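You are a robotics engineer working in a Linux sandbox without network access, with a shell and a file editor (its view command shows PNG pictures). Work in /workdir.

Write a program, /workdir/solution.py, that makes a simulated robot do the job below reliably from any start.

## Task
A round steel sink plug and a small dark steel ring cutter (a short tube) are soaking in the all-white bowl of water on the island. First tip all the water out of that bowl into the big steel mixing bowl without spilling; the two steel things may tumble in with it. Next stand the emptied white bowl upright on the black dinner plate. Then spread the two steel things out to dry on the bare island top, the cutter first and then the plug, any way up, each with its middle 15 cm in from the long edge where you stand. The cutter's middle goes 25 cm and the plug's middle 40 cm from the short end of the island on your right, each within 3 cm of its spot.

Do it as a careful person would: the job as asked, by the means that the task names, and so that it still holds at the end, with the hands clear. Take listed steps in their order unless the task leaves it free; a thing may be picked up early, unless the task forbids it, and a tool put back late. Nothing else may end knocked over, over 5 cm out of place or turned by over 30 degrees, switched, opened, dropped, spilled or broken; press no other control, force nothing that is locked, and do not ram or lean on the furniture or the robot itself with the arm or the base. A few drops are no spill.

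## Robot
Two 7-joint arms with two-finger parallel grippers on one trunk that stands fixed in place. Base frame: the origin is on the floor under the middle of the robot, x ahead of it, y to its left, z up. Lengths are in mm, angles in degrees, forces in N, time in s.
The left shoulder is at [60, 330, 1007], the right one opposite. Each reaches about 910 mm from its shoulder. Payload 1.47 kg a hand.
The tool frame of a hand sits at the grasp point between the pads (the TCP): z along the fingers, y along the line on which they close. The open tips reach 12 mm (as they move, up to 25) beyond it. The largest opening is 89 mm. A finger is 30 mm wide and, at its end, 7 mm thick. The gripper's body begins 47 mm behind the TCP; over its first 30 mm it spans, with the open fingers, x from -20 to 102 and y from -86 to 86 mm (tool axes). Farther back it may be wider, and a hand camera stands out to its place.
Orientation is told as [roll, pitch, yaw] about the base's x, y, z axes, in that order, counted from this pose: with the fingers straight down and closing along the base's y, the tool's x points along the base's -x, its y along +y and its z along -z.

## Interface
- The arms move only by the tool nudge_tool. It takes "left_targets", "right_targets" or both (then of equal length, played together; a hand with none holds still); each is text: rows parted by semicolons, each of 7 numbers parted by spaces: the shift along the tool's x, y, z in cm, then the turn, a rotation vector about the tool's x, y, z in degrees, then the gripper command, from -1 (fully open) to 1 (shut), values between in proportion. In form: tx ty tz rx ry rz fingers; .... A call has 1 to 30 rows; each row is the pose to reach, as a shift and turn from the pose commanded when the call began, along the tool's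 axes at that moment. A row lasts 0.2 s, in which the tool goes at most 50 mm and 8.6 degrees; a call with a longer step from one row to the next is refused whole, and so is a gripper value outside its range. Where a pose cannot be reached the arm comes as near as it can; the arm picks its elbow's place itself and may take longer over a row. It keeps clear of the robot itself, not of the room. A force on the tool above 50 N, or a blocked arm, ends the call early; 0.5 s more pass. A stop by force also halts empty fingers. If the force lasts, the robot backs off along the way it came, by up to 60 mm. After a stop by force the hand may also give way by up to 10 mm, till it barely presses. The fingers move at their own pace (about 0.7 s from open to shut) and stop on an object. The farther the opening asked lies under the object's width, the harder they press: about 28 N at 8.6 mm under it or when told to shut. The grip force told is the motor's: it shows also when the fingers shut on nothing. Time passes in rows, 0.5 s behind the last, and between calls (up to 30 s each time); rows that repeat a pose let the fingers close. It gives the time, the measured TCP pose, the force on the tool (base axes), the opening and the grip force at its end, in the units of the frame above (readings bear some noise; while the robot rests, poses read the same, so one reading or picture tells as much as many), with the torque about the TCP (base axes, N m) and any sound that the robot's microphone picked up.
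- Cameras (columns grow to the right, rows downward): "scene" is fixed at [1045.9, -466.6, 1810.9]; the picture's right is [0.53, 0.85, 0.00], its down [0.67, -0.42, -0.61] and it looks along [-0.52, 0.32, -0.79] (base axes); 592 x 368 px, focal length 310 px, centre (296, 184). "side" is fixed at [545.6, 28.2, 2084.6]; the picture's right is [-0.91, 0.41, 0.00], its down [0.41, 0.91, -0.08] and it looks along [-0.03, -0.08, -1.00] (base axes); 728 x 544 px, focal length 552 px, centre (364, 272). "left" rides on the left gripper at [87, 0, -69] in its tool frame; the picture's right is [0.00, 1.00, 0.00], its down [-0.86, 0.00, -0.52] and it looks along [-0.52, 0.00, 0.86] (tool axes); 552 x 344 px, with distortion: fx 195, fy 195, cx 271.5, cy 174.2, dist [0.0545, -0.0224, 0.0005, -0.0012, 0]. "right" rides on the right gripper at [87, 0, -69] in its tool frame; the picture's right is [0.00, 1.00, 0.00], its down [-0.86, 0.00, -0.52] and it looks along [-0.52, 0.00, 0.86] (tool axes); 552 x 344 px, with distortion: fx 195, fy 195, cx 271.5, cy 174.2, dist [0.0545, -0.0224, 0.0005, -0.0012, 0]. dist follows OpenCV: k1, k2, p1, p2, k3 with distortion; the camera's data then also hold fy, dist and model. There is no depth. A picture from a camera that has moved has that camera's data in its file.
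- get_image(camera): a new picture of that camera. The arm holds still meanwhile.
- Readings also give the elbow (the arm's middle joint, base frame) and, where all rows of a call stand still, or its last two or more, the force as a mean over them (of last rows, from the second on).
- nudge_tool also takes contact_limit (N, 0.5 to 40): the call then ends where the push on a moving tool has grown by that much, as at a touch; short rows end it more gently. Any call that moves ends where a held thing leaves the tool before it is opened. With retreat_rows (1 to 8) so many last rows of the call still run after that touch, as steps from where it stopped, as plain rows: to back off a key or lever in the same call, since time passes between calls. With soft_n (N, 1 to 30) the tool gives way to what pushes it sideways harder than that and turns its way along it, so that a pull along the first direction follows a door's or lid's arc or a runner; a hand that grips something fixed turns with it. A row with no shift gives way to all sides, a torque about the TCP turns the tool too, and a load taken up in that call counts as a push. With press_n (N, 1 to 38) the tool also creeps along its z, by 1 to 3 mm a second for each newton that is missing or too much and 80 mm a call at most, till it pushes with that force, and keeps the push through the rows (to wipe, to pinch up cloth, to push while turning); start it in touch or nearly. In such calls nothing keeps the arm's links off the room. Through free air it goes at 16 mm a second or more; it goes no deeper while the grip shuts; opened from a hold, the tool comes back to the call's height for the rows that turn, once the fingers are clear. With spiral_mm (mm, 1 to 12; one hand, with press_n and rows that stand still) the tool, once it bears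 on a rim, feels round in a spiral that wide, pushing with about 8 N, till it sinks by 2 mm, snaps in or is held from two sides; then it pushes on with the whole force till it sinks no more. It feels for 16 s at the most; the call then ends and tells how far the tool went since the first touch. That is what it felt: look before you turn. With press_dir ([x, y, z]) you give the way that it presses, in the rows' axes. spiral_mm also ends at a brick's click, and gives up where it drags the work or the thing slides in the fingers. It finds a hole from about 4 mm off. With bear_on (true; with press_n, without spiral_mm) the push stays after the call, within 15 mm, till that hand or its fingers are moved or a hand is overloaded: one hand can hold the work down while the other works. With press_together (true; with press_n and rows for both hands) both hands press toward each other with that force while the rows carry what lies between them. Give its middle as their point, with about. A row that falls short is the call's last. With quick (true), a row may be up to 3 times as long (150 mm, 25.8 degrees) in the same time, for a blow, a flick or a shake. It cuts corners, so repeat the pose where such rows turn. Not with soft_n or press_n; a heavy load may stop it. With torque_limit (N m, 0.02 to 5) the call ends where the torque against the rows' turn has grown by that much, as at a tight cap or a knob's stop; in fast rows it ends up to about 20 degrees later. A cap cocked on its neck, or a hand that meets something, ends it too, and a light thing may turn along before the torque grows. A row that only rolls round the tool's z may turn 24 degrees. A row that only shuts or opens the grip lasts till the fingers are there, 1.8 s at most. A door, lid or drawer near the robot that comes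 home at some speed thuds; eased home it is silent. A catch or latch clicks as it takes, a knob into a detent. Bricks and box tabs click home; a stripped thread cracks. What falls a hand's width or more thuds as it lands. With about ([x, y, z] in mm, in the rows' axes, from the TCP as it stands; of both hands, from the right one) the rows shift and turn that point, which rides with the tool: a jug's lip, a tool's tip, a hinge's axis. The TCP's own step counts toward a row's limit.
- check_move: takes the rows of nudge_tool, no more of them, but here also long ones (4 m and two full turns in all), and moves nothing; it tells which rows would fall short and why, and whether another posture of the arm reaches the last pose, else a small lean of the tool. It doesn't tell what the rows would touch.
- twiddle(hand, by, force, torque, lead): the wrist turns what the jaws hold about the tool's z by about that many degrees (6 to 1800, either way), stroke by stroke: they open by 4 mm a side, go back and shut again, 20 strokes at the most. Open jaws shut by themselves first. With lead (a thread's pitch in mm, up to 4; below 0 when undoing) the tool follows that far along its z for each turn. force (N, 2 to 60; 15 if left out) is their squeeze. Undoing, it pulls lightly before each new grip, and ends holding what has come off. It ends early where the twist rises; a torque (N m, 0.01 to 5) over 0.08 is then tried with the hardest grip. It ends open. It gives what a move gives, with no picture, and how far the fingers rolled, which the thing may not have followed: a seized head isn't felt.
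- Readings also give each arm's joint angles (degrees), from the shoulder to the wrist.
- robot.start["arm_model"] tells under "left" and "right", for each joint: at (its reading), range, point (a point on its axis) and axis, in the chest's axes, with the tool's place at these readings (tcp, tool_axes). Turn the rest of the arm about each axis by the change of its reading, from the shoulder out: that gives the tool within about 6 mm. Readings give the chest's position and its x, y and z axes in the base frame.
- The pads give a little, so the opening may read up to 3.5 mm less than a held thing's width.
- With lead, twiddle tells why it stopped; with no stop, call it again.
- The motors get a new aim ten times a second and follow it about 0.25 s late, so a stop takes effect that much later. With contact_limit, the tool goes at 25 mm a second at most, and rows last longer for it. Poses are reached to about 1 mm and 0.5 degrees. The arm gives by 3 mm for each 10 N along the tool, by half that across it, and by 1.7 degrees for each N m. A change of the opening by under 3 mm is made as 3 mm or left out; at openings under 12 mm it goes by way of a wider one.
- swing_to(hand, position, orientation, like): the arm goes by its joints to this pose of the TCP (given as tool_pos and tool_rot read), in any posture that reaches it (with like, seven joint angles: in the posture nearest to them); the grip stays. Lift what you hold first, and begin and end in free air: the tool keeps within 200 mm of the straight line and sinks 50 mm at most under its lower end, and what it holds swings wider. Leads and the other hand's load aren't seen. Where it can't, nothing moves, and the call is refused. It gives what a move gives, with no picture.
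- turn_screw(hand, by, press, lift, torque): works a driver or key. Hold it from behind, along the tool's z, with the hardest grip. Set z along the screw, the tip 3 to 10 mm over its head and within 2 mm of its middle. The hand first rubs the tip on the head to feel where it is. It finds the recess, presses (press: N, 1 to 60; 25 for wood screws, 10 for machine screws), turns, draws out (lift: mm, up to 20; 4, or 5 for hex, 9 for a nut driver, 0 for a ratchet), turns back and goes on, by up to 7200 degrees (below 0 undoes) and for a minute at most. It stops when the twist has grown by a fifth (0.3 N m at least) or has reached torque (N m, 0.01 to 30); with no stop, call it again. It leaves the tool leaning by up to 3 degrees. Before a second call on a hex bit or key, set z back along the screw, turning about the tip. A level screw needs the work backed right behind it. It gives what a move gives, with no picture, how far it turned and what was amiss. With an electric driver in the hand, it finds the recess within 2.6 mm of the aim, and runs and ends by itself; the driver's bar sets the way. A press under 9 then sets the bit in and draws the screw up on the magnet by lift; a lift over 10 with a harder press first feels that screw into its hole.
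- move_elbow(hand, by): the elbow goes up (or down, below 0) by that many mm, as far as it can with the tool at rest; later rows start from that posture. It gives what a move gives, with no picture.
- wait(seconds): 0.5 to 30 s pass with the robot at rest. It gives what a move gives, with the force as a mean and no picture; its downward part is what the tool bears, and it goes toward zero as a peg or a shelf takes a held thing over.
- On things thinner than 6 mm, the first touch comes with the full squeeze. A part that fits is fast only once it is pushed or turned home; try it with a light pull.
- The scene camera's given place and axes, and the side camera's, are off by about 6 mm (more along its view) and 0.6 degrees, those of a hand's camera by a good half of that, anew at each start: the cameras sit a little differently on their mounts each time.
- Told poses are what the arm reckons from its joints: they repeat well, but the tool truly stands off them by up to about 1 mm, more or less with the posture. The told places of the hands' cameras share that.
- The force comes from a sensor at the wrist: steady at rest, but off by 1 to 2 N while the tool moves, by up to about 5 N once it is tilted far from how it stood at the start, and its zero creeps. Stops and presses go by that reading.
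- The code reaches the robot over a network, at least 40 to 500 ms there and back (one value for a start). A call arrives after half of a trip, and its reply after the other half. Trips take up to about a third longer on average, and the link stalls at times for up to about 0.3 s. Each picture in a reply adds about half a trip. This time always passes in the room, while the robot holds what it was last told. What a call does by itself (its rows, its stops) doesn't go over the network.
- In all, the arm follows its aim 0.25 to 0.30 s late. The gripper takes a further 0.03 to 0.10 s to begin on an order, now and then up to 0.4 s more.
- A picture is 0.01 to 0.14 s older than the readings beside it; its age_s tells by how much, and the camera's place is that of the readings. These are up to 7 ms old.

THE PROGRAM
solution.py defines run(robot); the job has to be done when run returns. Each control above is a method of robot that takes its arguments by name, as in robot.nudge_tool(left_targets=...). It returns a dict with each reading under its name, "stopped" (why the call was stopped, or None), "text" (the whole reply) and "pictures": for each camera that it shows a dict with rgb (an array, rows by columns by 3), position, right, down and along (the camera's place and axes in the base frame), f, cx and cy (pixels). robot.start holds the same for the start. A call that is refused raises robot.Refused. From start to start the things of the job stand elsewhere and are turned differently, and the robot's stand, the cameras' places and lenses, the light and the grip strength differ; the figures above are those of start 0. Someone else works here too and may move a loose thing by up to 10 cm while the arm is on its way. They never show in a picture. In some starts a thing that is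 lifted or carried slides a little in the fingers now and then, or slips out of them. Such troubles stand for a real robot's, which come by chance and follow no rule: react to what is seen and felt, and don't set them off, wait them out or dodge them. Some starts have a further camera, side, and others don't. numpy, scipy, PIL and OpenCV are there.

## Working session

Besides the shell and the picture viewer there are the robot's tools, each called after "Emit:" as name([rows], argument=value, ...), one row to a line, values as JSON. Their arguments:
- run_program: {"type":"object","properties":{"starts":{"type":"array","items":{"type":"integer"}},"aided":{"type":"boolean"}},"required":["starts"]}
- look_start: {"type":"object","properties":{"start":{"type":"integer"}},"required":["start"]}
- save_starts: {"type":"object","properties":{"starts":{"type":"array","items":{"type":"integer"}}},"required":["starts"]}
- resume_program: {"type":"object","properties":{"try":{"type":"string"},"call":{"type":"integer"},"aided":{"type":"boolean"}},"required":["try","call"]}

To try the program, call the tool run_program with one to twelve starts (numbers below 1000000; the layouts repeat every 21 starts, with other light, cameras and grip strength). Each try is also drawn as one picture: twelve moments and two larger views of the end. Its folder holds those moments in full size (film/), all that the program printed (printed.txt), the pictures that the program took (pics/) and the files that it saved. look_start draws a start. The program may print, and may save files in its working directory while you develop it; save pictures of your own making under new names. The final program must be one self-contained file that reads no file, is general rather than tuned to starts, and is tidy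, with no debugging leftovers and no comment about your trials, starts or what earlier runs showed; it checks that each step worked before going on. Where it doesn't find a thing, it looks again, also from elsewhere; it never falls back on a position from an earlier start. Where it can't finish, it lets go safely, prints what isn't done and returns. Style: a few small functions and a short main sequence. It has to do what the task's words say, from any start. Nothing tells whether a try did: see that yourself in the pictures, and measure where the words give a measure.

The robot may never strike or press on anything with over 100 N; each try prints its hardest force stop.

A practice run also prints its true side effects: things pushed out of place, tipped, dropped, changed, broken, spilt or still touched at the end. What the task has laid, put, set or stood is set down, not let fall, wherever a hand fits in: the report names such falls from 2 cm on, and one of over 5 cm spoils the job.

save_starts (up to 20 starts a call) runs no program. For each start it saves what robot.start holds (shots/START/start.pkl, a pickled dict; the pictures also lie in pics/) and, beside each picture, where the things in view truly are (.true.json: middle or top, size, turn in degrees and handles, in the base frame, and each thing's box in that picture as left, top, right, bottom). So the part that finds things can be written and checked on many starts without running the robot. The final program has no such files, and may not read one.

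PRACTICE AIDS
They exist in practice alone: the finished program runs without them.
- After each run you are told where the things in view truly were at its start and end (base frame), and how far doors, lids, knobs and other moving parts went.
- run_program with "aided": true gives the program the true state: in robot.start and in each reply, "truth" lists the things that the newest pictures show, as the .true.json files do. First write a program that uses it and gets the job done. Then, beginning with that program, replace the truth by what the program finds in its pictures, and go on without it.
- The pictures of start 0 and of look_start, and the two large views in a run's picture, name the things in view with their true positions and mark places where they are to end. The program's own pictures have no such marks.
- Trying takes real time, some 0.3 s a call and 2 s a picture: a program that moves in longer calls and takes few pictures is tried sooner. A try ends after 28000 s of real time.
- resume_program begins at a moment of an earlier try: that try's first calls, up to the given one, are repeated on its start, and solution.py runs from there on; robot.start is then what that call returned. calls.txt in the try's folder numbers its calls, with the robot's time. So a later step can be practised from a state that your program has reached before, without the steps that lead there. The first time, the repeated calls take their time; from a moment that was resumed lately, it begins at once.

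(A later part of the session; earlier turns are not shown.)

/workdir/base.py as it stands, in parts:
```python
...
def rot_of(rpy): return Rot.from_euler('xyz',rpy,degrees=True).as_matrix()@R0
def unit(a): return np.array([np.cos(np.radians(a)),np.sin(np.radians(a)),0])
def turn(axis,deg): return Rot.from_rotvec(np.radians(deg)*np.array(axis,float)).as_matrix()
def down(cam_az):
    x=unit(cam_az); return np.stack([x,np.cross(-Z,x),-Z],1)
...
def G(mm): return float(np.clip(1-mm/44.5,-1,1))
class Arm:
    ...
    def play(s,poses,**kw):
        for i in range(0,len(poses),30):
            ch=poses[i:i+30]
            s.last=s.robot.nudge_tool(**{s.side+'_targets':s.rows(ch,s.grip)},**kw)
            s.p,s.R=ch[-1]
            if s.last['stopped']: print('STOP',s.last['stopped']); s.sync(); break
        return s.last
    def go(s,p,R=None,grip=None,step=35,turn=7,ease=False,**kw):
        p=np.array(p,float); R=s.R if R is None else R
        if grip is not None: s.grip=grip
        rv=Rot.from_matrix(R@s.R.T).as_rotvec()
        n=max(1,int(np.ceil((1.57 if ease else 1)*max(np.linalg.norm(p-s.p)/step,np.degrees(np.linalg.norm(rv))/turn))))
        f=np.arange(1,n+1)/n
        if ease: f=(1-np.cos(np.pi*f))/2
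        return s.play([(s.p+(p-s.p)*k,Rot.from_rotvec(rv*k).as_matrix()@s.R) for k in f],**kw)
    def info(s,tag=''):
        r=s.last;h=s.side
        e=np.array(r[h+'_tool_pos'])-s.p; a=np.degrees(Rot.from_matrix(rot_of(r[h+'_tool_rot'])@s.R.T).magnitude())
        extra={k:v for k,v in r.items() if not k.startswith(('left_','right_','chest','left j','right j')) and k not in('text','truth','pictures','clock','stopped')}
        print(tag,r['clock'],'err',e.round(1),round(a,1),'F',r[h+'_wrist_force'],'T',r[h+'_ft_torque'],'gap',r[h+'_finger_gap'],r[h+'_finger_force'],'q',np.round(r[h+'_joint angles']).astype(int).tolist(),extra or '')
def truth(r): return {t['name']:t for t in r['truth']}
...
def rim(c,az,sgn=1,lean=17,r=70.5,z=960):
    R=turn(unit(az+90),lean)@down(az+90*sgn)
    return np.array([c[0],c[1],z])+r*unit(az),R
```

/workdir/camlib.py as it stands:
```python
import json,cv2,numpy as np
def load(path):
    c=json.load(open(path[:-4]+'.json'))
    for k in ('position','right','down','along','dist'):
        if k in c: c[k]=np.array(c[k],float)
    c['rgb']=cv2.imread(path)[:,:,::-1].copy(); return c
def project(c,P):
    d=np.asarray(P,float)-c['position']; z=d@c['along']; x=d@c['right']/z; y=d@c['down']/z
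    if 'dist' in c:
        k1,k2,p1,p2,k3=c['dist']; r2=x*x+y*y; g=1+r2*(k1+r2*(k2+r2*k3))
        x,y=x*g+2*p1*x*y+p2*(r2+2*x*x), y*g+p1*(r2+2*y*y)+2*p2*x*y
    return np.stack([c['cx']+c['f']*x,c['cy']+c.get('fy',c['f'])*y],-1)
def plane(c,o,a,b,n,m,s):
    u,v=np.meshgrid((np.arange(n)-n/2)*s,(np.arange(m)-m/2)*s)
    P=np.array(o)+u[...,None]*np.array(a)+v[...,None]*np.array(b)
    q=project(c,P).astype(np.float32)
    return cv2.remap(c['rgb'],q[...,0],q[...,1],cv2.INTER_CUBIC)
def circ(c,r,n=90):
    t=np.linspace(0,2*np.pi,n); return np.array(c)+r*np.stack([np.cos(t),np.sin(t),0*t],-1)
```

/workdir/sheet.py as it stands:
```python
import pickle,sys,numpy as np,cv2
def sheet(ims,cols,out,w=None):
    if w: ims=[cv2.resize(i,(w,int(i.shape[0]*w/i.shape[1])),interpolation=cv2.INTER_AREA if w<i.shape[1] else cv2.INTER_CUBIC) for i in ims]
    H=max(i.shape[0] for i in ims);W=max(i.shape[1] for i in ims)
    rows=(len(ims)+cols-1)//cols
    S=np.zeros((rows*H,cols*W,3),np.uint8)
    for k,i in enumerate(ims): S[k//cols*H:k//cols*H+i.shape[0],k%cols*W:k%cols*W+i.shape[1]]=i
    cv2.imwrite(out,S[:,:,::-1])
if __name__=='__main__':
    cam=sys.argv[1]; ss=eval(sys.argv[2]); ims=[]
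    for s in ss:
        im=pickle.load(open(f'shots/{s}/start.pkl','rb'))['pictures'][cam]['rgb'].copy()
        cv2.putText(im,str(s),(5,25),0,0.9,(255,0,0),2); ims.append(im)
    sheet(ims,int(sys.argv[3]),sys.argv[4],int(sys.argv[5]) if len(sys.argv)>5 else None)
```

View /workdir/v/a.png

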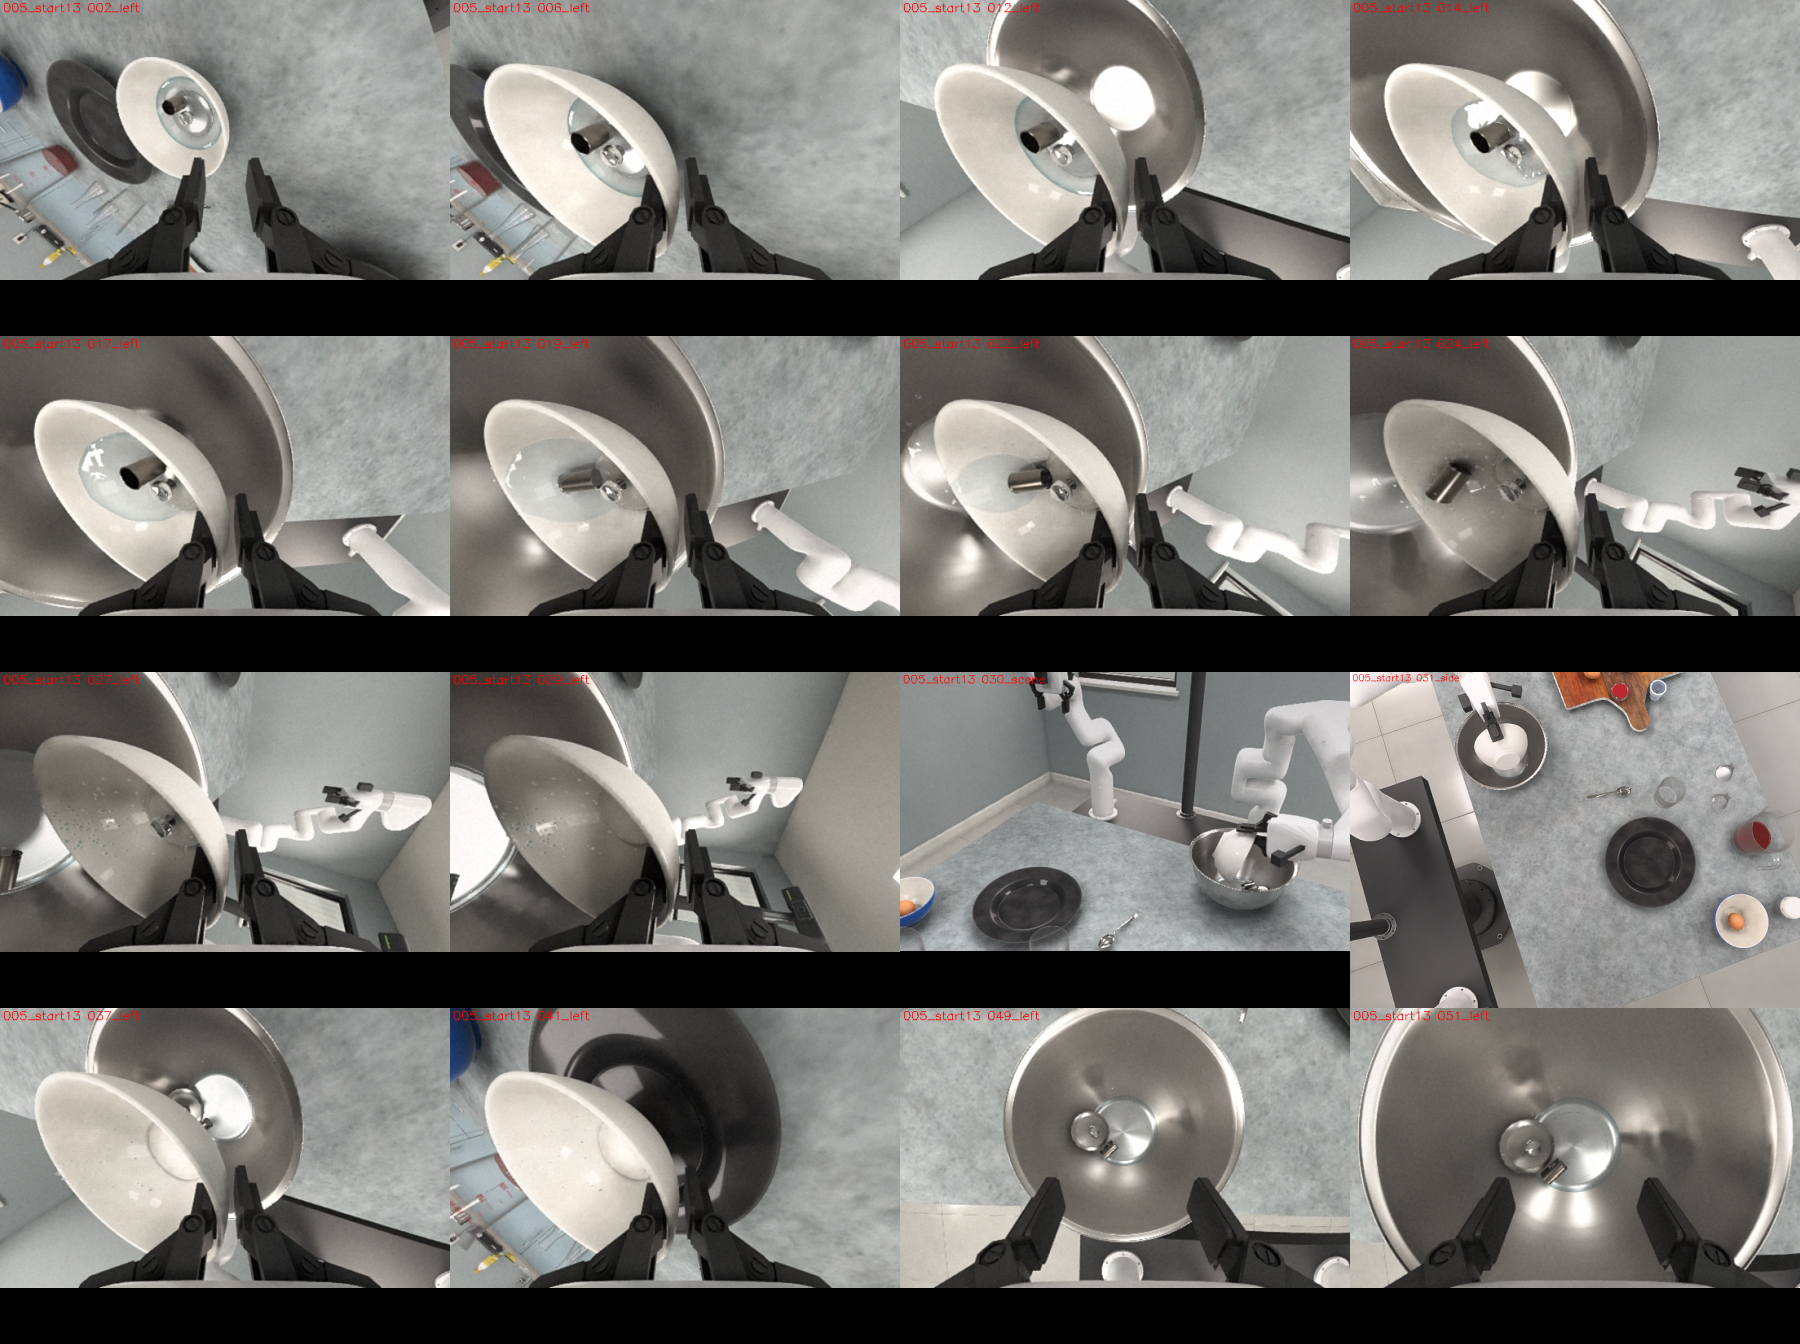

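```bash
cd /workdir; cat > t2.py <<'E'
from camlib import *
from base import *
from sheet import sheet
ims=[]
for s,h in [(0,'left'),(1,'left'),(2,'right'),(5,'left'),(12,'left'),(7,'right')]:
    st=pickle.load(open(f'shots/{s}/start.pkl','rb')); c=st['pictures'][h]; p=np.array(st[h+'_tool_pos']);R=rot_of(st[h+'_tool_rot'])
    print(s,h,(R.T@(c['position']-p)).round(1),(R.T@c['along']).round(3),c['f'],c['cx'],c['cy'],c['dist'],c['rgb'].shape)
    im=(255*(c['rgb'][195:344,60:490]/255.)**0.6).astype(np.uint8); im=cv2.resize(im,None,fx=2,fy=2,interpolation=cv2.INTER_CUBIC)
    for sg in(-1,1):
        for x,y,z in [(15,44.5,12),(-15,44.5,12),(15,51.5,12),(15,44.5,-25),(-15,44.5,-25)]:
            q=(project(c,p+R@[x,sg*y,z])-[60,195]+.5)*2-.5
            cv2.circle(im,tuple(np.round(q).astype(int)),1,(255,0,0),-1)
    ims.append(im)
sheet(ims,2,'v/a.png')
E
python3 t2.py
```

```text
0 left [ 86.5  -0.5 -70.1] [-0.519  0.001  0.855] 195.0 271.5 174.2 [ 0.0545 -0.0224  0.0005 -0.0012  0.    ] (344, 552, 3)
1 left [ 87.9   0.2 -70.6] [-0.517  0.001  0.856] 195.0 271.5 174.2 [ 0.0545 -0.0224  0.0005 -0.0012  0.    ] (344, 552, 3)
2 right [ 87.6  -0.9 -69.4] [-0.517 -0.002  0.856] 195.0 271.5 174.2 [ 0.0545 -0.0224  0.0005 -0.0012  0.    ] (344, 552, 3)
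5 left [ 86.3  -0.9 -70.6] [-0.517  0.     0.856] 195.0 271.5 174.2 [ 0.0545 -0.0224  0.0005 -0.0012  0.    ] (344, 552, 3)
12 left [ 87.3   0.3 -70.4] [-0.517 -0.001  0.856] 195.0 271.5 174.2 [ 0.0545 -0.0224  0.0005 -0.0012  0.    ] (344, 552, 3)
7 right [ 87.6   1.  -69.7] [-0.517  0.     0.856] 195.0 271.5 174.2 [ 0.0545 -0.0224  0.0005 -0.0012  0.    ] (344, 552, 3)
```

View /workdir/v/a.png

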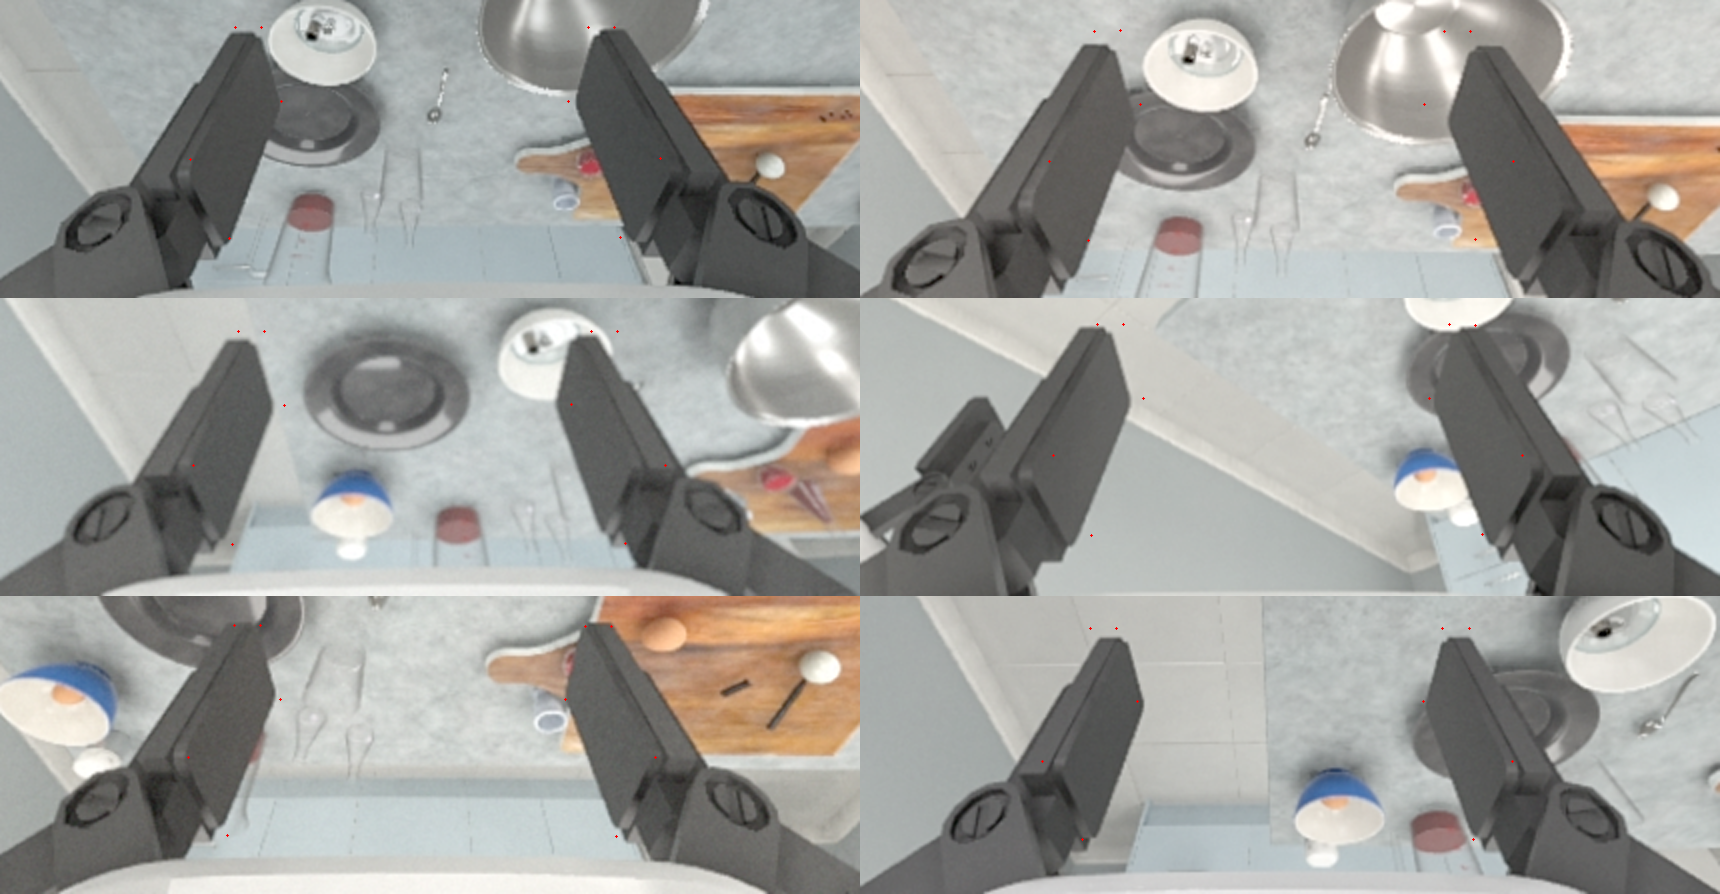

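```bash
cd /workdir; cat > e2.py <<'E'
def run(robot):
    T=truth(robot.start); L=Arm(robot,'left'); data=[]
    def snap(tag,cam='left'):
        r=robot.get_image(camera=cam); data.append(dict(tag=tag,pic=r['pictures'][cam],truth=r['truth'],last={k:v for k,v in L.last.items() if k not in('text','truth','pictures')})); pickle.dump(data,open('data.pkl','wb')); return r
    cb=lambda r:[t for t in r['truth'] if t['name']=='cereal bowl']
    b=np.array(T['cereal bowl']['centre']); m=np.array(T['steel mixing bowl']['centre']); pl=np.array(T['dinner plate']['centre'])
    a=L.az(b)+180
    p,R=rim(b,a,-1,23,66.5,950)
    L.go(p-R[:,2]*90,R,G(32)); r=snap('pre')
    b2=np.array(truth(r)['plug']['centre']); print('moved',b2-b); p[:2]+=(b2-b)[:2]; b=b2; L.go(p-R[:,2]*90)
    L.go(p,step=10,contact_limit=6)
    L.go(p,grip=1); L.info('shut')
    L.go(p+[0,0,30],step=8); L.info('lift')
    c=np.array([b[0],b[1],968.]); off=p-c
    u=L.az(m)+90; Q=turn(Z,(u-a)%360-180)
    R1=Q@R; off1=Q@off; U=unit(u); ax=unit(u+90)
    top=np.array([m[0],m[1],1110.])
    L.go(L.p+[0,0,110],step=25,ease=True)
    L.go(top+off1-U*20,R1,step=30,ease=True); L.info('over'); r=snap('over')
    m2=np.array(truth(r)['steel mixing bowl']['centre']); print('moved',m2-m); m=m2; top[:2]=m[:2]
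    lip0=75*U
    def pose(t,lu,lz):
        Tq=turn(ax,t); lip=np.array([m[0],m[1],lz])+U*lu
        return lip+Tq@(off1-lip0),Tq@R1
    K=np.array([[0,55,1110],[15,65,1030],[30,55,990],[45,40,965],[60,15,952],[75,-10,945],[90,-32,945],[105,-38,947],[120,-45,965]])
    t0=0
    for t1 in (45,70,76,82,88,92,96,100,104,108,112):
        ts=np.linspace(t0,t1,int((t1-t0)/2)+1)[1:]; t0=t1
        r=L.play([pose(t,np.interp(t,K[:,0],K[:,1]),np.interp(t,K[:,0],K[:,2])) for t in ts])
        T=truth(r); print('t',t1,r['left_wrist_force'],r['left_finger_gap'],[(T[n]['centre'][2],T[n]['tilt']) for n in('dark steel cookie cutter','plug') if n in T])
    L.info('end')
    L.go(L.p+[0,0,110],ease=True)
    L.go(top+off1-U*20,R1,step=30,ease=True); L.info('back');snap('back')
    Q=turn(Z,L.az(pl)+180-a); c=np.array([pl[0],pl[1],974.])-unit(L.az(pl))*10
    L.go(c+Q@off+[0,0,100]-unit(L.az(pl))*100,Q@R,ease=True); L.info('near'); snap('near')
    L.go(c+Q@off+[0,0,15],ease=True); L.info('above')
    L.go(c+Q@off-[0,0,15],step=3,contact_limit=3); L.info('down')
    L.go(L.p,grip=G(32))
    L.go(L.p-L.R[:,2]*80); snap('placed')
    az=L.az(m); A=unit(az); B=unit(az+90)
    R=turn(unit(az-90),25)@down(az)
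    L.go(L.p+[0,0,80]-unit(L.az(pl))*100)
    L.go(np.array([m[0],m[1],1100])-A*50,R,-1); snap('high')
    for k,(da,db) in enumerate([(-45,0),(-25,45),(-25,-45)]):
        L.go(np.array([m[0],m[1],1025])+A*da+B*db); L.info('look'); r=snap('low%d'%k)
    T=truth(r)
    for n in('dark steel cookie cutter','plug'):
        if n in T: d=np.array(T[n]['centre'])-m; print('RES',n[-6:],round(d@U),round(d@ax),T[n]['centre'][2]-900,'tilt',T[n]['tilt'],end=' | ')
    print()
E
cat base.py e2.py > solution.py
```

```text
(no output)
```

Emit:
run_program(starts=[0,1,2,3,5,7,12,15], aided=true)

```text
start 0: the program crashed; ended at 21 s after 10 calls; force stops 0; side effects: mixing bowl was pushed out of place; picture: runs/006_start0/film.png
truly, at the start (base frame, mm): cereal bowl middle [610.0, -30.0, 934.0], turned -90.0 degrees; steel mixing bowl middle [516.0, 305.0, 962.0], turned -73.0 degrees; dinner plate middle [830.0, -100.0, 912.0], turned -90.0 degrees; dark steel cookie cutter middle [610.0, -52.0, 930.0], turned -90.0 degrees; concrete island top top [814.0, 630.0, 900.0], turned -90.0 degrees; plug middle [610.0, -30.0, 921.0], turned -90.0 degrees
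truly, at the end (base frame, mm): cereal bowl middle [610.0, -30.0, 934.0], turned -90.0 degrees; steel mixing bowl middle [580.0, 286.0, 962.0], turned -72.0 degrees; dinner plate middle [830.0, -100.0, 912.0], turned -90.0 degrees; dark steel cookie cutter middle [610.0, -52.0, 930.0], turned -90.0 degrees; concrete island top top [814.0, 630.0, 900.0], turned -90.0 degrees; plug middle [610.0, -30.0, 921.0], turned -90.0 degrees
truly, parts that move: top right island unit pan drawer slides from 0 (shut) to 685 (open) mm: 0 at the start, 0 to 0 on the way, 0 at the end
moved [  0.   0. -13.]
shut 11.8 err [-89.2  45.5 111.3] 43.6 F [0.1, -0.2, -0.3] T [0.03, 0.0, 0.0] gap 0.0 22.9 q [161, -89, -46, 110, -92, 128, -175] {'the left forearm leant on something, up to 5 N': ''}
lift 13.0 err [-87.1  48.   86. ] 44.1 F [0.0, 0.0, -0.3] T [-0.01, -0.02, 0.0] gap 0.0 23.0 q [161, -88, -46, 108, -92, 128, -175] {'left hand out of reach, approached as far as the arm can': 'row 2 (row 2: joint 7 at its end (1 is at the shoulder); short by 9.0 mm and 1.0 degrees)'}
over 20.5 err [-220.3  -37.8  -15.9] 44.5 F [0.1, 0.1, -0.1] T [-0.02, 0.03, 0.01] gap 0.0 22.1 q [134, -70, -53, 112, -31, 126, -50] 
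moved [ 64. -19.   0.]
Traceback (most recent call last):
  File "solution.py", line 80, in run
    r=L.play([pose(t,np.interp(t,K[:,0],K[:,1]),np.interp(t,K[:,0],K[:,2])) for t in ts])
  File "solution.py", line 26, in play
    s.last=s.robot.nudge_tool(**{s.side+'_targets':s.rows(ch,s.grip)},**kw)
           ~~~~~~~~~~~~~~~~~~^^^^^^^^^^^^^^^^^^^^^^^^^^^^^^^^^^^^^^^^^^^^^^
Refused: row 1 steps farther than a row can; nothing moved

start 1: the program ran to its end; ended at 71 s after 39 calls; force stops 0; side effects: none; picture: runs/006_start1/film.png
truly, at the start (base frame, mm): cereal bowl middle [610.0, 20.0, 934.0], turned -90.0 degrees; steel mixing bowl middle [545.0, 312.0, 962.0], turned 96.0 degrees; dinner plate middle [830.0, -50.0, 912.0], turned -90.0 degrees; dark steel cookie cutter middle [610.0, -2.0, 930.0], turned -90.0 degrees; concrete island top top [814.0, 680.0, 900.0], turned -90.0 degrees; plug middle [610.0, 20.0, 921.0], turned -90.0 degrees
truly, at the end (base frame, mm): cereal bowl middle [610.0, 20.0, 934.0], turned -90.0 degrees; steel mixing bowl middle [563.0, 307.0, 962.0], turned 104.0 degrees; dinner plate middle [830.0, -50.0, 912.0], turned -90.0 degrees; dark steel cookie cutter middle [610.0, -2.0, 930.0], turned -90.0 degrees; concrete island top top [814.0, 680.0, 900.0], turned -90.0 degrees; plug middle [610.0, 20.0, 921.0], turned -90.0 degrees
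truly, parts that move: top right island unit pan drawer slides from 0 (shut) to 685 (open) mm: 0 at the start, 0 to 0 on the way, 0 at the end
e arm can': 'row 4 (row 4: joint 7 at its end (1 is at the shoulder); short by 10.0 mm and 1.0 degrees)', 'stops so far': 1}
over 16.1 err [-104.7   32.5   35.5] 1.6 F [-0.1, -0.2, -0.4] T [0.05, -0.02, -0.01] gap 0.0 22.8 q [145, -71, -46, 95, -69, 151, -110] {'stops so far': 1}
moved [18. -5.  0.]
t 45 [-0.3, -0.1, 0.1] 0.0 [(930.0, 0), (921.0, 0)]
t 70 [-0.6, -0.2, 0.0] 0.0 [(930.0, 0), (921.0, 0)]
t 76 [-0.7, 0.1, -0.2] 0.0 [(930.0, 0), (921.0, 0)]
t 82 [-0.9, 0.3, -0.1] 0.0 [(930.0, 0), (921.0, 0)]
t 88 [-0.7, 0.5, 0.0] 0.0 [(930.0, 0), (921.0, 0)]
t 92 [-0.8, 0.2, 0.0] 0.0 [(930.0, 0), (921.0, 0)]
t 96 [-0.6, 0.3, -0.5] 0.0 [(930.0, 0), (921.0, 0)]
t 100 [-0.7, 0.1, -0.2] 0.0 [(930.0, 0), (921.0, 0)]
t 104 [-0.9, -0.1, 0.2] 0.0 [(930.0, 0), (921.0, 0)]
t 108 [-1.1, 0.1, 0.0] 0.0 [(930.0, 0), (921.0, 0)]
t 112 [-0.8, 0.2, 0.0] 0.0 [(930.0, 0), (921.0, 0)]
end 37.6 err [-106.9   32.3   34.7] 1.7 F [-0.8, 0.2, 0.0] T [-0.01, -0.01, 0.12] gap 0.0 23.1 q [89, -116, -63, 120, -23, 76, -142] {'stops so far': 1}
back 45.7 err [-104.7   32.4   35.7] 1.9 F [-0.2, -0.2, -0.2] T [0.04, -0.03, -0.01] gap 0.0 23.3 q [108, -25, -64, 98, -39, 110, -140] {'stops so far': 1}
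near 50.3 err [-152.   119.3   49. ] 52.2 F [-0.6, 0.1, -0.3] T [-0.02, -0.12, -0.02] gap 0.0 23.0 q [148, -73, -52, 101, -87, 126, -175] {'left hand out of reach, approached as far as the arm can': 'row 15 (row 15: joint 7 at its end (1 is at the shoulder); short by 15.0 mm and 8.0 degrees)', 'stops so far': 1}
above 52.0 err [-239.8  165.3  131.3] 52.3 F [-0.2, 0.2, -0.4] T [-0.02, -0.05, -0.01] gap 0.0 23.1 q [148, -74, -51, 101, -88, 127, -176] {'left hand out of reach, approached as far as the arm can': 'row 1 (row 1: joint 7 at its end (1 is at the shoulder); short by 5.0 mm and 0.0 degrees)', 'stops so far': 1}
down 54.9 err [-240.7  165.3  130.5] 52.3 F [-0.3, 0.0, -0.5] T [0.0, -0.07, -0.01] gap 0.0 22.2 q [146, -77, -53, 106, -89, 125, -174] {'stops so far': 1}
look 65.8 err [-401.7 -154.8  139.3] 52.6 F [0.2, -0.3, -0.1] T [0.04, 0.01, 0.02] gap 88.8 0.0 q [170, -56, -33, 111, -25, 140, -171] {'stops so far': 1}
look 67.7 err [-444.5 -154.6  139.3] 52.6 F [-0.4, 0.3, -0.9] T [0.02, -0.09, -0.02] gap 88.8 0.1 q [166, -57, -26, 116, -17, 140, -166] {'stops so far': 1}
look 69.8 err [-371.9 -122.8  138.6] 52.7 F [-0.5, 0.2, -0.4] T [0.01, -0.07, -0.02] gap 88.8 0.1 q [172, -60, -35, 109, -32, 145, -175] {'stops so far': 1}
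RES cutter -307 -58 30.0 tilt 0 | RES plug -285 -58 21.0 tilt 0 |

start 2: the program ran to its end; ended at 62 s after 39 calls; force stops 0; side effects: none; picture: runs/006_start2/film.png
truly, at the start (base frame, mm): cereal bowl middle [610.0, 70.0, 934.0], turned -90.0 degrees; steel mixing bowl middle [535.0, 370.0, 962.0], turned 106.0 degrees; dinner plate middle [737.0, -166.0, 912.0], turned 92.0 degrees; dark steel cookie cutter middle [610.0, 48.0, 930.0], turned -90.0 degrees; concrete island top top [814.0, 730.0, 900.0], turned -90.0 degrees; plug middle [610.0, 70.0, 921.0], turned -90.0 degrees
truly, at the end (base frame, mm): cereal bowl middle [610.0, 70.0, 934.0], turned -90.0 degrees; steel mixing bowl middle [571.0, 367.0, 962.0], turned 126.0 degrees; dinner plate middle [737.0, -166.0, 912.0], turned 92.0 degrees; dark steel cookie cutter middle [610.0, 48.0, 930.0], turned -90.0 degrees; concrete island top top [814.0, 730.0, 900.0], turned -90.0 degrees; plug middle [610.0, 70.0, 921.0], turned -90.0 degrees
truly, parts that move: top right island unit pan drawer slides from 0 (shut) to 685 (open) mm: 0 at the start, 0 to 0 on the way, 0 at the end
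90, -37, 112, -88, 136, -175] 
lift 8.9 err [-98.   20.  120.1] 37.5 F [0.3, -0.3, -0.4] T [0.05, 0.01, 0.02] gap 0.0 22.7 q [156, -88, -38, 111, -86, 135, -175] {'left hand out of reach, approached as far as the arm can': 'row 2 (row 2: joint 7 at its end (1 is at the shoulder); short by 10.0 mm and 1.0 degrees)'}
over 15.9 err [-207.8  -20.5   18.4] 37.8 F [0.0, -0.2, -0.2] T [0.03, 0.02, -0.01] gap 0.0 22.8 q [128, -71, -49, 103, -34, 139, -57] 
moved [36. -3.  0.]
t 45 [-0.2, -0.1, -0.1] 0.0 [(930.0, 0), (921.0, 0)]
t 70 [0.4, -0.1, -0.4] 0.0 [(930.0, 0), (921.0, 0)]
t 76 [0.1, -0.5, -0.2] 0.0 [(930.0, 0), (921.0, 0)]
t 82 [0.4, -0.1, -0.4] 0.0 [(930.0, 0), (921.0, 0)]
t 88 [0.5, -0.3, -0.1] 0.0 [(930.0, 0), (921.0, 0)]
t 92 [0.5, -0.2, 0.0] 0.0 [(930.0, 0), (921.0, 0)]
t 96 [0.6, -0.1, -0.4] 0.0 [(930.0, 0), (921.0, 0)]
t 100 [0.6, -0.7, -0.2] 0.0 [(930.0, 0), (921.0, 0)]
t 104 [0.4, -0.4, 0.0] 0.0 [(930.0, 0), (921.0, 0)]
t 108 [0.8, -0.3, -0.3] 0.0 [(930.0, 0), (921.0, 0)]
t 112 [0.5, -0.3, 0.0] 0.0 [(930.0, 0), (921.0, 0)]
end 33.7 err [-260.8  -19.2   12.3] 38.0 F [0.5, -0.3, 0.0] T [0.02, -0.01, -0.01] gap 0.0 22.3 q [8, -116, -75, 174, -12, 52, -136] 
back 41.3 err [-213.5    0.8   13.3] 37.9 F [-0.2, 0.2, 0.0] T [-0.02, -0.01, 0.0] gap 0.0 23.3 q [45, -14, -27, 106, -10, 110, -121] 
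near 47.6 err [-51.1 122.7  24.5] 60.2 F [0.3, 0.1, -0.3] T [0.01, 0.02, 0.01] gap 0.0 23.1 q [160, -74, -57, 90, -89, 120, -176] {'left hand out of reach, approached as far as the arm can': 'row 23 (row 23: joint 7 at its end (1 is at the shoulder); short by 15.0 mm and 6.0 degrees)'}
above 48.8 err [-127.4  183.5  102.9] 60.7 F [0.4, 0.2, -0.3] T [-0.02, 0.04, 0.0] gap 0.0 22.6 q [161, -77, -56, 90, -92, 122, -175] {'left hand out of reach, approached as far as the arm can': 'row 2 (row 2: joint 7 at its end (1 is at the shoulder); short by 24.0 mm and 0.0 degrees)'}
down 51.4 err [-131.2  179.9  102.7] 60.7 F [0.4, 0.1, -0.1] T [-0.02, 0.04, 0.01] gap 0.0 22.8 q [159, -80, -58, 95, -92, 120, -173] 
look 59.8 err [-464.6 -179.5  141.4] 60.6 F [-0.1, -0.2, 0.2] T [0.03, -0.01, 0.0] gap 88.7 0.1 q [166, -59, -26, 116, -14, 131, -151] 
look 60.8 err [-513.5 -187.4  140.3] 60.6 F [0.2, 0.1, -0.4] T [0.01, 0.02, 0.01] gap 88.7 0.0 q [160, -58, -20, 120, -7, 128, -149] 
look 62.1 err [-438.4 -137.7  136.1] 60.8 F [0.0, -0.2, -0.3] T [0.04, -0.01, 0.0] gap 88.7 0.1 q [162, -63, -28, 116, -19, 135, -158] 
RES cutter -321 -12 30.0 tilt 0 | RES plug -299 -14 21.0 tilt 0 |

start 3: the program crashed; ended at 14 s after 10 calls; force stops 0; side effects: mixing bowl was pushed out of place; picture: runs/006_start3/film.png
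truly, at the start (base frame, mm): cereal bowl middle [560.0, -30.0, 934.0], turned -90.0 degrees; steel mixing bowl middle [477.0, 312.0, 962.0], turned -80.0 degrees; dinner plate middle [780.0, -100.0, 912.0], turned -90.0 degrees; dark steel cookie cutter middle [560.0, -52.0, 930.0], turned -90.0 degrees; concrete island top top [764.0, 630.0, 900.0], turned -90.0 degrees; plug middle [560.0, -30.0, 921.0], turned -90.0 degrees
truly, at the end (base frame, mm): cereal bowl middle [560.0, -30.0, 934.0], turned -90.0 degrees; steel mixing bowl middle [574.0, 240.0, 962.0], turned -66.0 degrees; dinner plate middle [780.0, -100.0, 912.0], turned -90.0 degrees; dark steel cookie cutter middle [560.0, -52.0, 930.0], turned -90.0 degrees; plug middle [560.0, -30.0, 921.0], turned -90.0 degrees; teaspoon middle [740.0, 140.0, 907.0], turned -10.0 degrees
truly, parts that move: top right island unit pan drawer slides from 0 (shut) to 685 (open) mm: 0 at the start, 0 to 0 on the way, 0 at the end
STOP stopped in row 14 (left hand): the arm was blocked (forearm on something outside); the commanded pose is now the measured one
moved [  0.   0. -13.]
shut 6.7 err [-68.4  39.1 128.8] 0.4 F [0.2, 0.1, 0.0] T [-0.01, 0.04, 0.0] gap 0.0 19.1 q [161, -88, -43, 112, -88, 128, -175] {'stops so far': 1}
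lift 8.1 err [-69.6  39.6 119.3] 1.2 F [0.2, 0.1, 0.1] T [0.0, 0.04, 0.0] gap 0.0 20.0 q [169, -91, -36, 108, -94, 137, -175] {'left hand out of reach, approached as far as the arm can': 'row 4 (row 4: joint 7 at its end (1 is at the shoulder); short by 9.0 mm and 1.0 degrees)', 'stops so far': 1}
over 13.7 err [-74.9  39.1  30.8] 1.6 F [0.1, -0.4, -0.2] T [0.07, 0.02, 0.01] gap 0.0 19.8 q [140, -71, -44, 102, -61, 150, -104] {'stops so far': 1}
moved [ 97. -72.   0.]
Traceback (most recent call last):
  File "solution.py", line 80, in run
    r=L.play([pose(t,np.interp(t,K[:,0],K[:,1]),np.interp(t,K[:,0],K[:,2])) for t in ts])
  File "solution.py", line 26, in play
    s.last=s.robot.nudge_tool(**{s.side+'_targets':s.rows(ch,s.grip)},**kw)
           ~~~~~~~~~~~~~~~~~~^^^^^^^^^^^^^^^^^^^^^^^^^^^^^^^^^^^^^^^^^^^^^^
Refused: row 1 steps farther than a row can; nothing moved

start 5: the program crashed; ended at 24 s after 10 calls; force stops 0; side effects: mixing bowl was pushed out of place; picture: runs/006_start5/film.png
truly, at the start (base frame, mm): cereal bowl middle [452.0, 481.0, 934.0], turned -45.0 degrees; steel mixing bowl middle [134.0, 658.0, 962.0], turned 163.0 degrees; dinner plate middle [658.0, 587.0, 912.0], turned -45.0 degrees; dark steel cookie cutter middle [468.0, 465.0, 930.0], turned -45.0 degrees; concrete island top top [130.0, 1092.0, 900.0], turned -45.0 degrees; plug middle [452.0, 481.0, 921.0], turned -45.0 degrees
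truly, at the end (base frame, mm): cereal bowl middle [452.0, 481.0, 934.0], turned -45.0 degrees; steel mixing bowl middle [234.0, 713.0, 962.0], turned 131.0 degrees; dinner plate middle [658.0, 587.0, 912.0], turned -45.0 degrees; dark steel cookie cutter middle [468.0, 465.0, 930.0], turned -45.0 degrees; concrete island top top [130.0, 1092.0, 900.0], turned -45.0 degrees; plug middle [452.0, 481.0, 921.0], turned -45.0 degrees; teaspoon middle [460.0, 728.0, 907.0], turned 35.0 degrees; brown boiled egg middle [250.0, 1051.0, 946.0], turned 157.0 degrees; small glass dish middle [357.0, 1028.0, 940.0], turned -45.0 degrees
truly, parts that move: top right island unit pan drawer slides from 0 (shut) to 685 (open) mm: 0 at the start, 0 to 0 on the way, 0 at the end
m was blocked (upper arm on something outside); the commanded pose is now the measured one
STOP stopped in row 3 (left hand): the arm was blocked (upper arm on something outside); the commanded pose is now the measured one
STOP stopped in row 3 (left hand): the arm was blocked (upper arm on something outside); the commanded pose is now the measured one
shut 11.1 err [0. 0. 0.] 0.0 F [0.4, -0.3, 0.2] T [0.03, 0.08, 0.03] gap 0.0 22.7 q [108, -93, -19, 130, -62, 144, -175] {'left hand out of reach, approached as far as the arm can': "row 3 (row 3: the arm would meet the robot's body; short by 17.0 mm and 0.0 degrees)", 'the left forearm leant on something, up to 24 N': '', 'hardest press of base, trunk or arm so far': '78 N', 'stops so far': 4, 'stopped in row 3 (left hand)': 'the arm was blocked (upper arm on something outside); the commanded pose is now the measured one'}
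STOP stopped in row 4 (left hand): the arm was blocked (upper arm on something outside); the commanded pose is now the measured one
lift 13.4 err [0. 0. 0.] 0.0 F [0.3, -0.4, 0.6] T [0.03, 0.07, 0.03] gap 0.0 22.6 q [110, -93, -19, 130, -64, 146, -175] {'the left forearm leant on something, up to 26 N': '', 'hardest press of base, trunk or arm so far': '78 N', 'stops so far': 5, 'stopped in row 4 (left hand)': 'the arm was blocked (upper arm on something outside); the commanded pose is now the measured one'}
over 22.6 err [-0.2 -0.2  0. ] 0.2 F [-0.5, 0.1, 0.0] T [-0.01, -0.09, 0.01] gap 0.0 22.1 q [70, -79, -43, 105, -63, 153, -94] {'the left forearm leant on something, up to 6 N': '', 'hardest press of base, trunk or arm so far': '78 N', 'stops so far': 5}
moved [100.  55.   0.]
Traceback (most recent call last):
  File "solution.py", line 80, in run
    r=L.play([pose(t,np.interp(t,K[:,0],K[:,1]),np.interp(t,K[:,0],K[:,2])) for t in ts])
  File "solution.py", line 26, in play
    s.last=s.robot.nudge_tool(**{s.side+'_targets':s.rows(ch,s.grip)},**kw)
           ~~~~~~~~~~~~~~~~~~^^^^^^^^^^^^^^^^^^^^^^^^^^^^^^^^^^^^^^^^^^^^^^
Refused: row 1 steps farther than a row can; nothing moved

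start 7: the program crashed; ended at 19 s after 10 calls; force stops 0; side effects: mixing bowl was pushed out of place; picture: runs/006_start7/film.png
truly, at the start (base frame, mm): cereal bowl middle [560.0, 70.0, 934.0], turned -90.0 degrees; steel mixing bowl middle [449.0, 412.0, 962.0], turned 16.0 degrees; dinner plate middle [780.0, 0.0, 912.0], turned -90.0 degrees; dark steel cookie cutter middle [560.0, 48.0, 930.0], turned -90.0 degrees; concrete island top top [764.0, 730.0, 900.0], turned -90.0 degrees; plug middle [560.0, 70.0, 921.0], turned -90.0 degrees
truly, at the end (base frame, mm): cereal bowl middle [560.0, 70.0, 934.0], turned -90.0 degrees; steel mixing bowl middle [455.0, 297.0, 962.0], turned -21.0 degrees; dinner plate middle [780.0, 0.0, 912.0], turned -90.0 degrees; dark steel cookie cutter middle [560.0, 48.0, 930.0], turned -90.0 degrees; concrete island top top [764.0, 730.0, 900.0], turned -90.0 degrees; plug middle [560.0, 70.0, 921.0], turned -90.0 degrees; teaspoon middle [740.0, 240.0, 907.0], turned -10.0 degrees
truly, parts that move: top right island unit pan drawer slides from 0 (shut) to 685 (open) mm: 0 at the start, 0 to 0 on the way, 0 at the end
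STOP stopped in row 13 (left hand): the arm was blocked; the commanded pose is now the measured one
moved [  0.   0. -13.]
STOP stopped in row 4 (left hand): the arm was blocked (upper arm on something outside); the commanded pose is now the measured one
STOP stopped in row 3 (left hand): the arm was blocked (upper arm on something outside); the commanded pose is now the measured one
shut 9.2 err [-60.1  27.9 125.9] 0.1 F [-0.3, -0.1, 0.0] T [0.01, -0.06, -0.02] gap 0.0 22.9 q [159, -98, -32, 119, -92, 141, -176] {'left hand out of reach, approached as far as the arm can': 'row 1 (row 1: joint 7 at its end (1 is at the shoulder); short by 26.0 mm and 0.0 degrees)', 'hardest press of base, trunk or arm so far': '52 N', 'stops so far': 3}
lift 11.2 err [-60.9  29.  123.4] 0.8 F [-0.3, 0.2, -0.3] T [-0.03, -0.08, -0.03] gap 0.0 22.6 q [157, -92, -33, 114, -87, 138, -175] {'hardest press of base, trunk or arm so far': '52 N', 'stops so far': 3}
over 17.8 err [-63.3  27.7  28.6] 0.5 F [-0.2, 0.0, -0.1] T [0.01, -0.03, -0.01] gap 0.0 22.9 q [131, -77, -40, 102, -63, 156, -100] {'hardest press of base, trunk or arm so far': '52 N', 'stops so far': 3}
moved [   6. -115.    0.]
Traceback (most recent call last):
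  File "solution.py", line 80, in run
    r=L.play([pose(t,np.interp(t,K[:,0],K[:,1]),np.interp(t,K[:,0],K[:,2])) for t in ts])
  File "solution.py", line 26, in play
    s.last=s.robot.nudge_tool(**{s.side+'_targets':s.rows(ch,s.grip)},**kw)
           ~~~~~~~~~~~~~~~~~~^^^^^^^^^^^^^^^^^^^^^^^^^^^^^^^^^^^^^^^^^^^^^^
Refused: row 1 steps farther than a row can; nothing moved

start 12: the program crashed; ended at 25 s after 11 calls; force stops 0; side effects: mixing bowl was pushed out of place; picture: runs/006_start12/film.png
truly, at the start (base frame, mm): cereal bowl middle [410.0, -180.0, 934.0], turned -90.0 degrees; steel mixing bowl middle [342.0, 276.0, 962.0], turned 5.0 degrees; dinner plate middle [630.0, -250.0, 912.0], turned -90.0 degrees; dark steel cookie cutter middle [410.0, -202.0, 930.0], turned -90.0 degrees; concrete island top top [614.0, 480.0, 900.0], turned -90.0 degrees; plug middle [410.0, -180.0, 921.0], turned -90.0 degrees; teaspoon middle [590.0, -10.0, 907.0], turned -10.0 degrees
truly, at the end (base frame, mm): cereal bowl middle [410.0, -180.0, 934.0], turned -90.0 degrees; steel mixing bowl middle [421.0, 214.0, 962.0], turned 15.0 degrees; dinner plate middle [630.0, -250.0, 912.0], turned -90.0 degrees; dark steel cookie cutter middle [410.0, -202.0, 930.0], turned -90.0 degrees; concrete island top top [614.0, 480.0, 900.0], turned -90.0 degrees; plug middle [410.0, -180.0, 921.0], turned -90.0 degrees
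moved [  0.   0. -13.]
shut 12.4 err [  2.3  69.4 115.5] 49.9 F [0.2, -0.1, 0.1] T [0.06, 0.03, -0.01] gap 0.0 22.7 q [-5, 87, 133, 109, -91, 124, -175] 
lift 13.6 err [ 2.5 70.4 88.9] 50.0 F [0.2, -0.1, -0.2] T [0.05, 0.03, -0.01] gap 0.0 22.7 q [-4, 87, 134, 109, -92, 125, -175] {'left hand out of reach, approached as far as the arm can': 'row 1 (row 1: joint 7 at its end (1 is at the shoulder); short by 5.0 mm and 0.0 degrees)'}
over 23.3 err [-218.6  -73.5   -1.9] 50.3 F [0.6, -0.2, -0.2] T [-0.01, 0.09, 0.01] gap 0.0 22.5 q [-30, 70, 136, 126, -18, 111, -21] 
moved [ 79. -62.   0.]
Traceback (most recent call last):
  File "solution.py", line 80, in run
    r=L.play([pose(t,np.interp(t,K[:,0],K[:,1]),np.interp(t,K[:,0],K[:,2])) for t in ts])
  File "solution.py", line 26, in play
    s.last=s.robot.nudge_tool(**{s.side+'_targets':s.rows(ch,s.grip)},**kw)
           ~~~~~~~~~~~~~~~~~~^^^^^^^^^^^^^^^^^^^^^^^^^^^^^^^^^^^^^^^^^^^^^^
Refused: row 1 steps farther than a row can; nothing moved

start 15: the program ran to its end; ended at 83 s after 41 calls; force stops 0; side effects: none; picture: runs/006_start15/film.png
truly, at the start (base frame, mm): cereal bowl middle [610.0, 20.0, 934.0], turned -90.0 degrees; steel mixing bowl middle [568.0, 498.0, 962.0], turned 28.0 degrees; dinner plate middle [830.0, -50.0, 912.0], turned -90.0 degrees; dark steel cookie cutter middle [610.0, -2.0, 930.0], turned -90.0 degrees; concrete island top top [814.0, 680.0, 900.0], turned -90.0 degrees; plug middle [610.0, 20.0, 921.0], turned -90.0 degrees
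truly, at the end (base frame, mm): cereal bowl middle [610.0, 20.0, 934.0], turned -90.0 degrees; steel mixing bowl middle [568.0, 498.0, 962.0], turned 28.0 degrees; dinner plate middle [830.0, -50.0, 912.0], turned -90.0 degrees; dark steel cookie cutter middle [610.0, -2.0, 930.0], turned -90.0 degrees; concrete island top top [814.0, 680.0, 900.0], turned -90.0 degrees; plug middle [610.0, 20.0, 921.0], turned -90.0 degrees
truly, parts that move: top right island unit pan drawer slides from 0 (shut) to 685 (open) mm: 0 at the start, 0 to 0 on the way, 0 at the end
moved [  0.   0. -13.]
shut 9.9 err [-92.3  64.3 154. ] 42.9 F [0.0, 0.2, -0.2] T [-0.02, 0.0, -0.01] gap 0.0 23.0 q [157, -88, -37, 109, -88, 136, -175] 
lift 11.3 err [-91.8  65.2 129. ] 43.4 F [-0.1, -0.1, -0.1] T [0.02, -0.02, 0.0] gap 0.0 23.2 q [156, -86, -38, 108, -86, 134, -175] {'left hand out of reach, approached as far as the arm can': 'row 2 (row 2: joint 7 at its end (1 is at the shoulder); short by 9.0 mm and 1.0 degrees)'}
over 20.8 err [-3.483e+02 -3.000e-01  1.160e+01] 43.6 F [0.2, -0.1, -0.2] T [0.02, 0.03, 0.0] gap 0.0 22.5 q [92, -77, -42, 115, -25, 144, -57] 
moved [0. 0. 0.]
t 45 [0.1, 0.0, -0.1] 0.0 [(930.0, 0), (921.0, 0)]
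t 70 [0.0, -0.1, 0.2] 0.0 [(930.0, 0), (921.0, 0)]
t 76 [0.1, -0.2, -0.1] 0.0 [(930.0, 0), (921.0, 0)]
t 82 [-0.3, -0.1, 0.0] 0.0 [(930.0, 0), (921.0, 0)]
t 88 [0.0, -0.3, 0.1] 0.0 [(930.0, 0), (921.0, 0)]
t 92 [-0.1, 0.0, 0.0] 0.0 [(930.0, 0), (921.0, 0)]
t 96 [0.1, 0.0, -0.1] 0.0 [(930.0, 0), (921.0, 0)]
t 100 [-0.1, 0.0, 0.2] 0.0 [(930.0, 0), (921.0, 0)]
t 104 [-0.3, -0.1, 0.1] 0.0 [(930.0, 0), (921.0, 0)]
t 108 [0.0, 0.1, 0.2] 0.0 [(930.0, 0), (921.0, 0)]
t 112 [-0.2, 0.0, 0.2] 0.0 [(930.0, 0), (921.0, 0)]
end 43.1 err [-393.5  -37.1   14.6] 43.5 F [-0.2, 0.0, 0.2] T [0.06, 0.01, 0.02] gap 0.0 22.6 q [-26, -112, -70, 159, 2, 82, -141] 
back 51.4 err [-348.     0.4   11.3] 43.7 F [0.1, 0.0, 0.0] T [0.01, 0.02, 0.01] gap 0.0 22.8 q [2, -32, -10, 122, -13, 115, -129] 
near 60.5 err [-140.5  166.8    7.9] 55.8 F [0.0, -0.4, 0.1] T [0.04, 0.02, 0.01] gap 0.0 23.1 q [142, -84, -48, 105, -87, 126, -175] 
above 63.1 err [-230.7  212.4   90.3] 55.9 F [-0.2, -0.1, -0.1] T [0.02, -0.02, 0.0] gap 0.0 22.6 q [141, -85, -49, 106, -87, 126, -175] {'left hand out of reach, approached as far as the arm can': 'row 1 (row 1: joint 7 at its end (1 is at the shoulder); short by 8.0 mm and 0.0 degrees)'}
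down 66.0 err [-234.5  207.8   90.5] 55.9 F [0.0, -0.1, -0.1] T [0.03, 0.0, 0.0] gap 0.0 22.7 q [140, -88, -51, 110, -88, 125, -174] 
look 77.7 err [-529.9 -182.5  143.1] 55.7 F [0.2, -0.2, 0.2] T [0.02, 0.03, 0.01] gap 88.7 0.1 q [138, -61, -5, 124, 9, 128, -147] 
look 79.7 err [-571.9 -198.8  144.1] 55.7 F [0.0, 0.0, 0.1] T [0.01, 0.02, 0.0] gap 88.7 0.1 q [136, -60, 2, 124, 16, 126, -143] 
look 81.9 err [-514.2 -140.3  136.8] 55.8 F [0.1, -0.1, 0.2] T [0.01, 0.02, 0.0] gap 88.7 0.1 q [139, -67, -9, 125, 4, 133, -149] 
RES cutter -488 117 30.0 tilt 0 | RES plug -467 110 21.0 tilt 0 |
```

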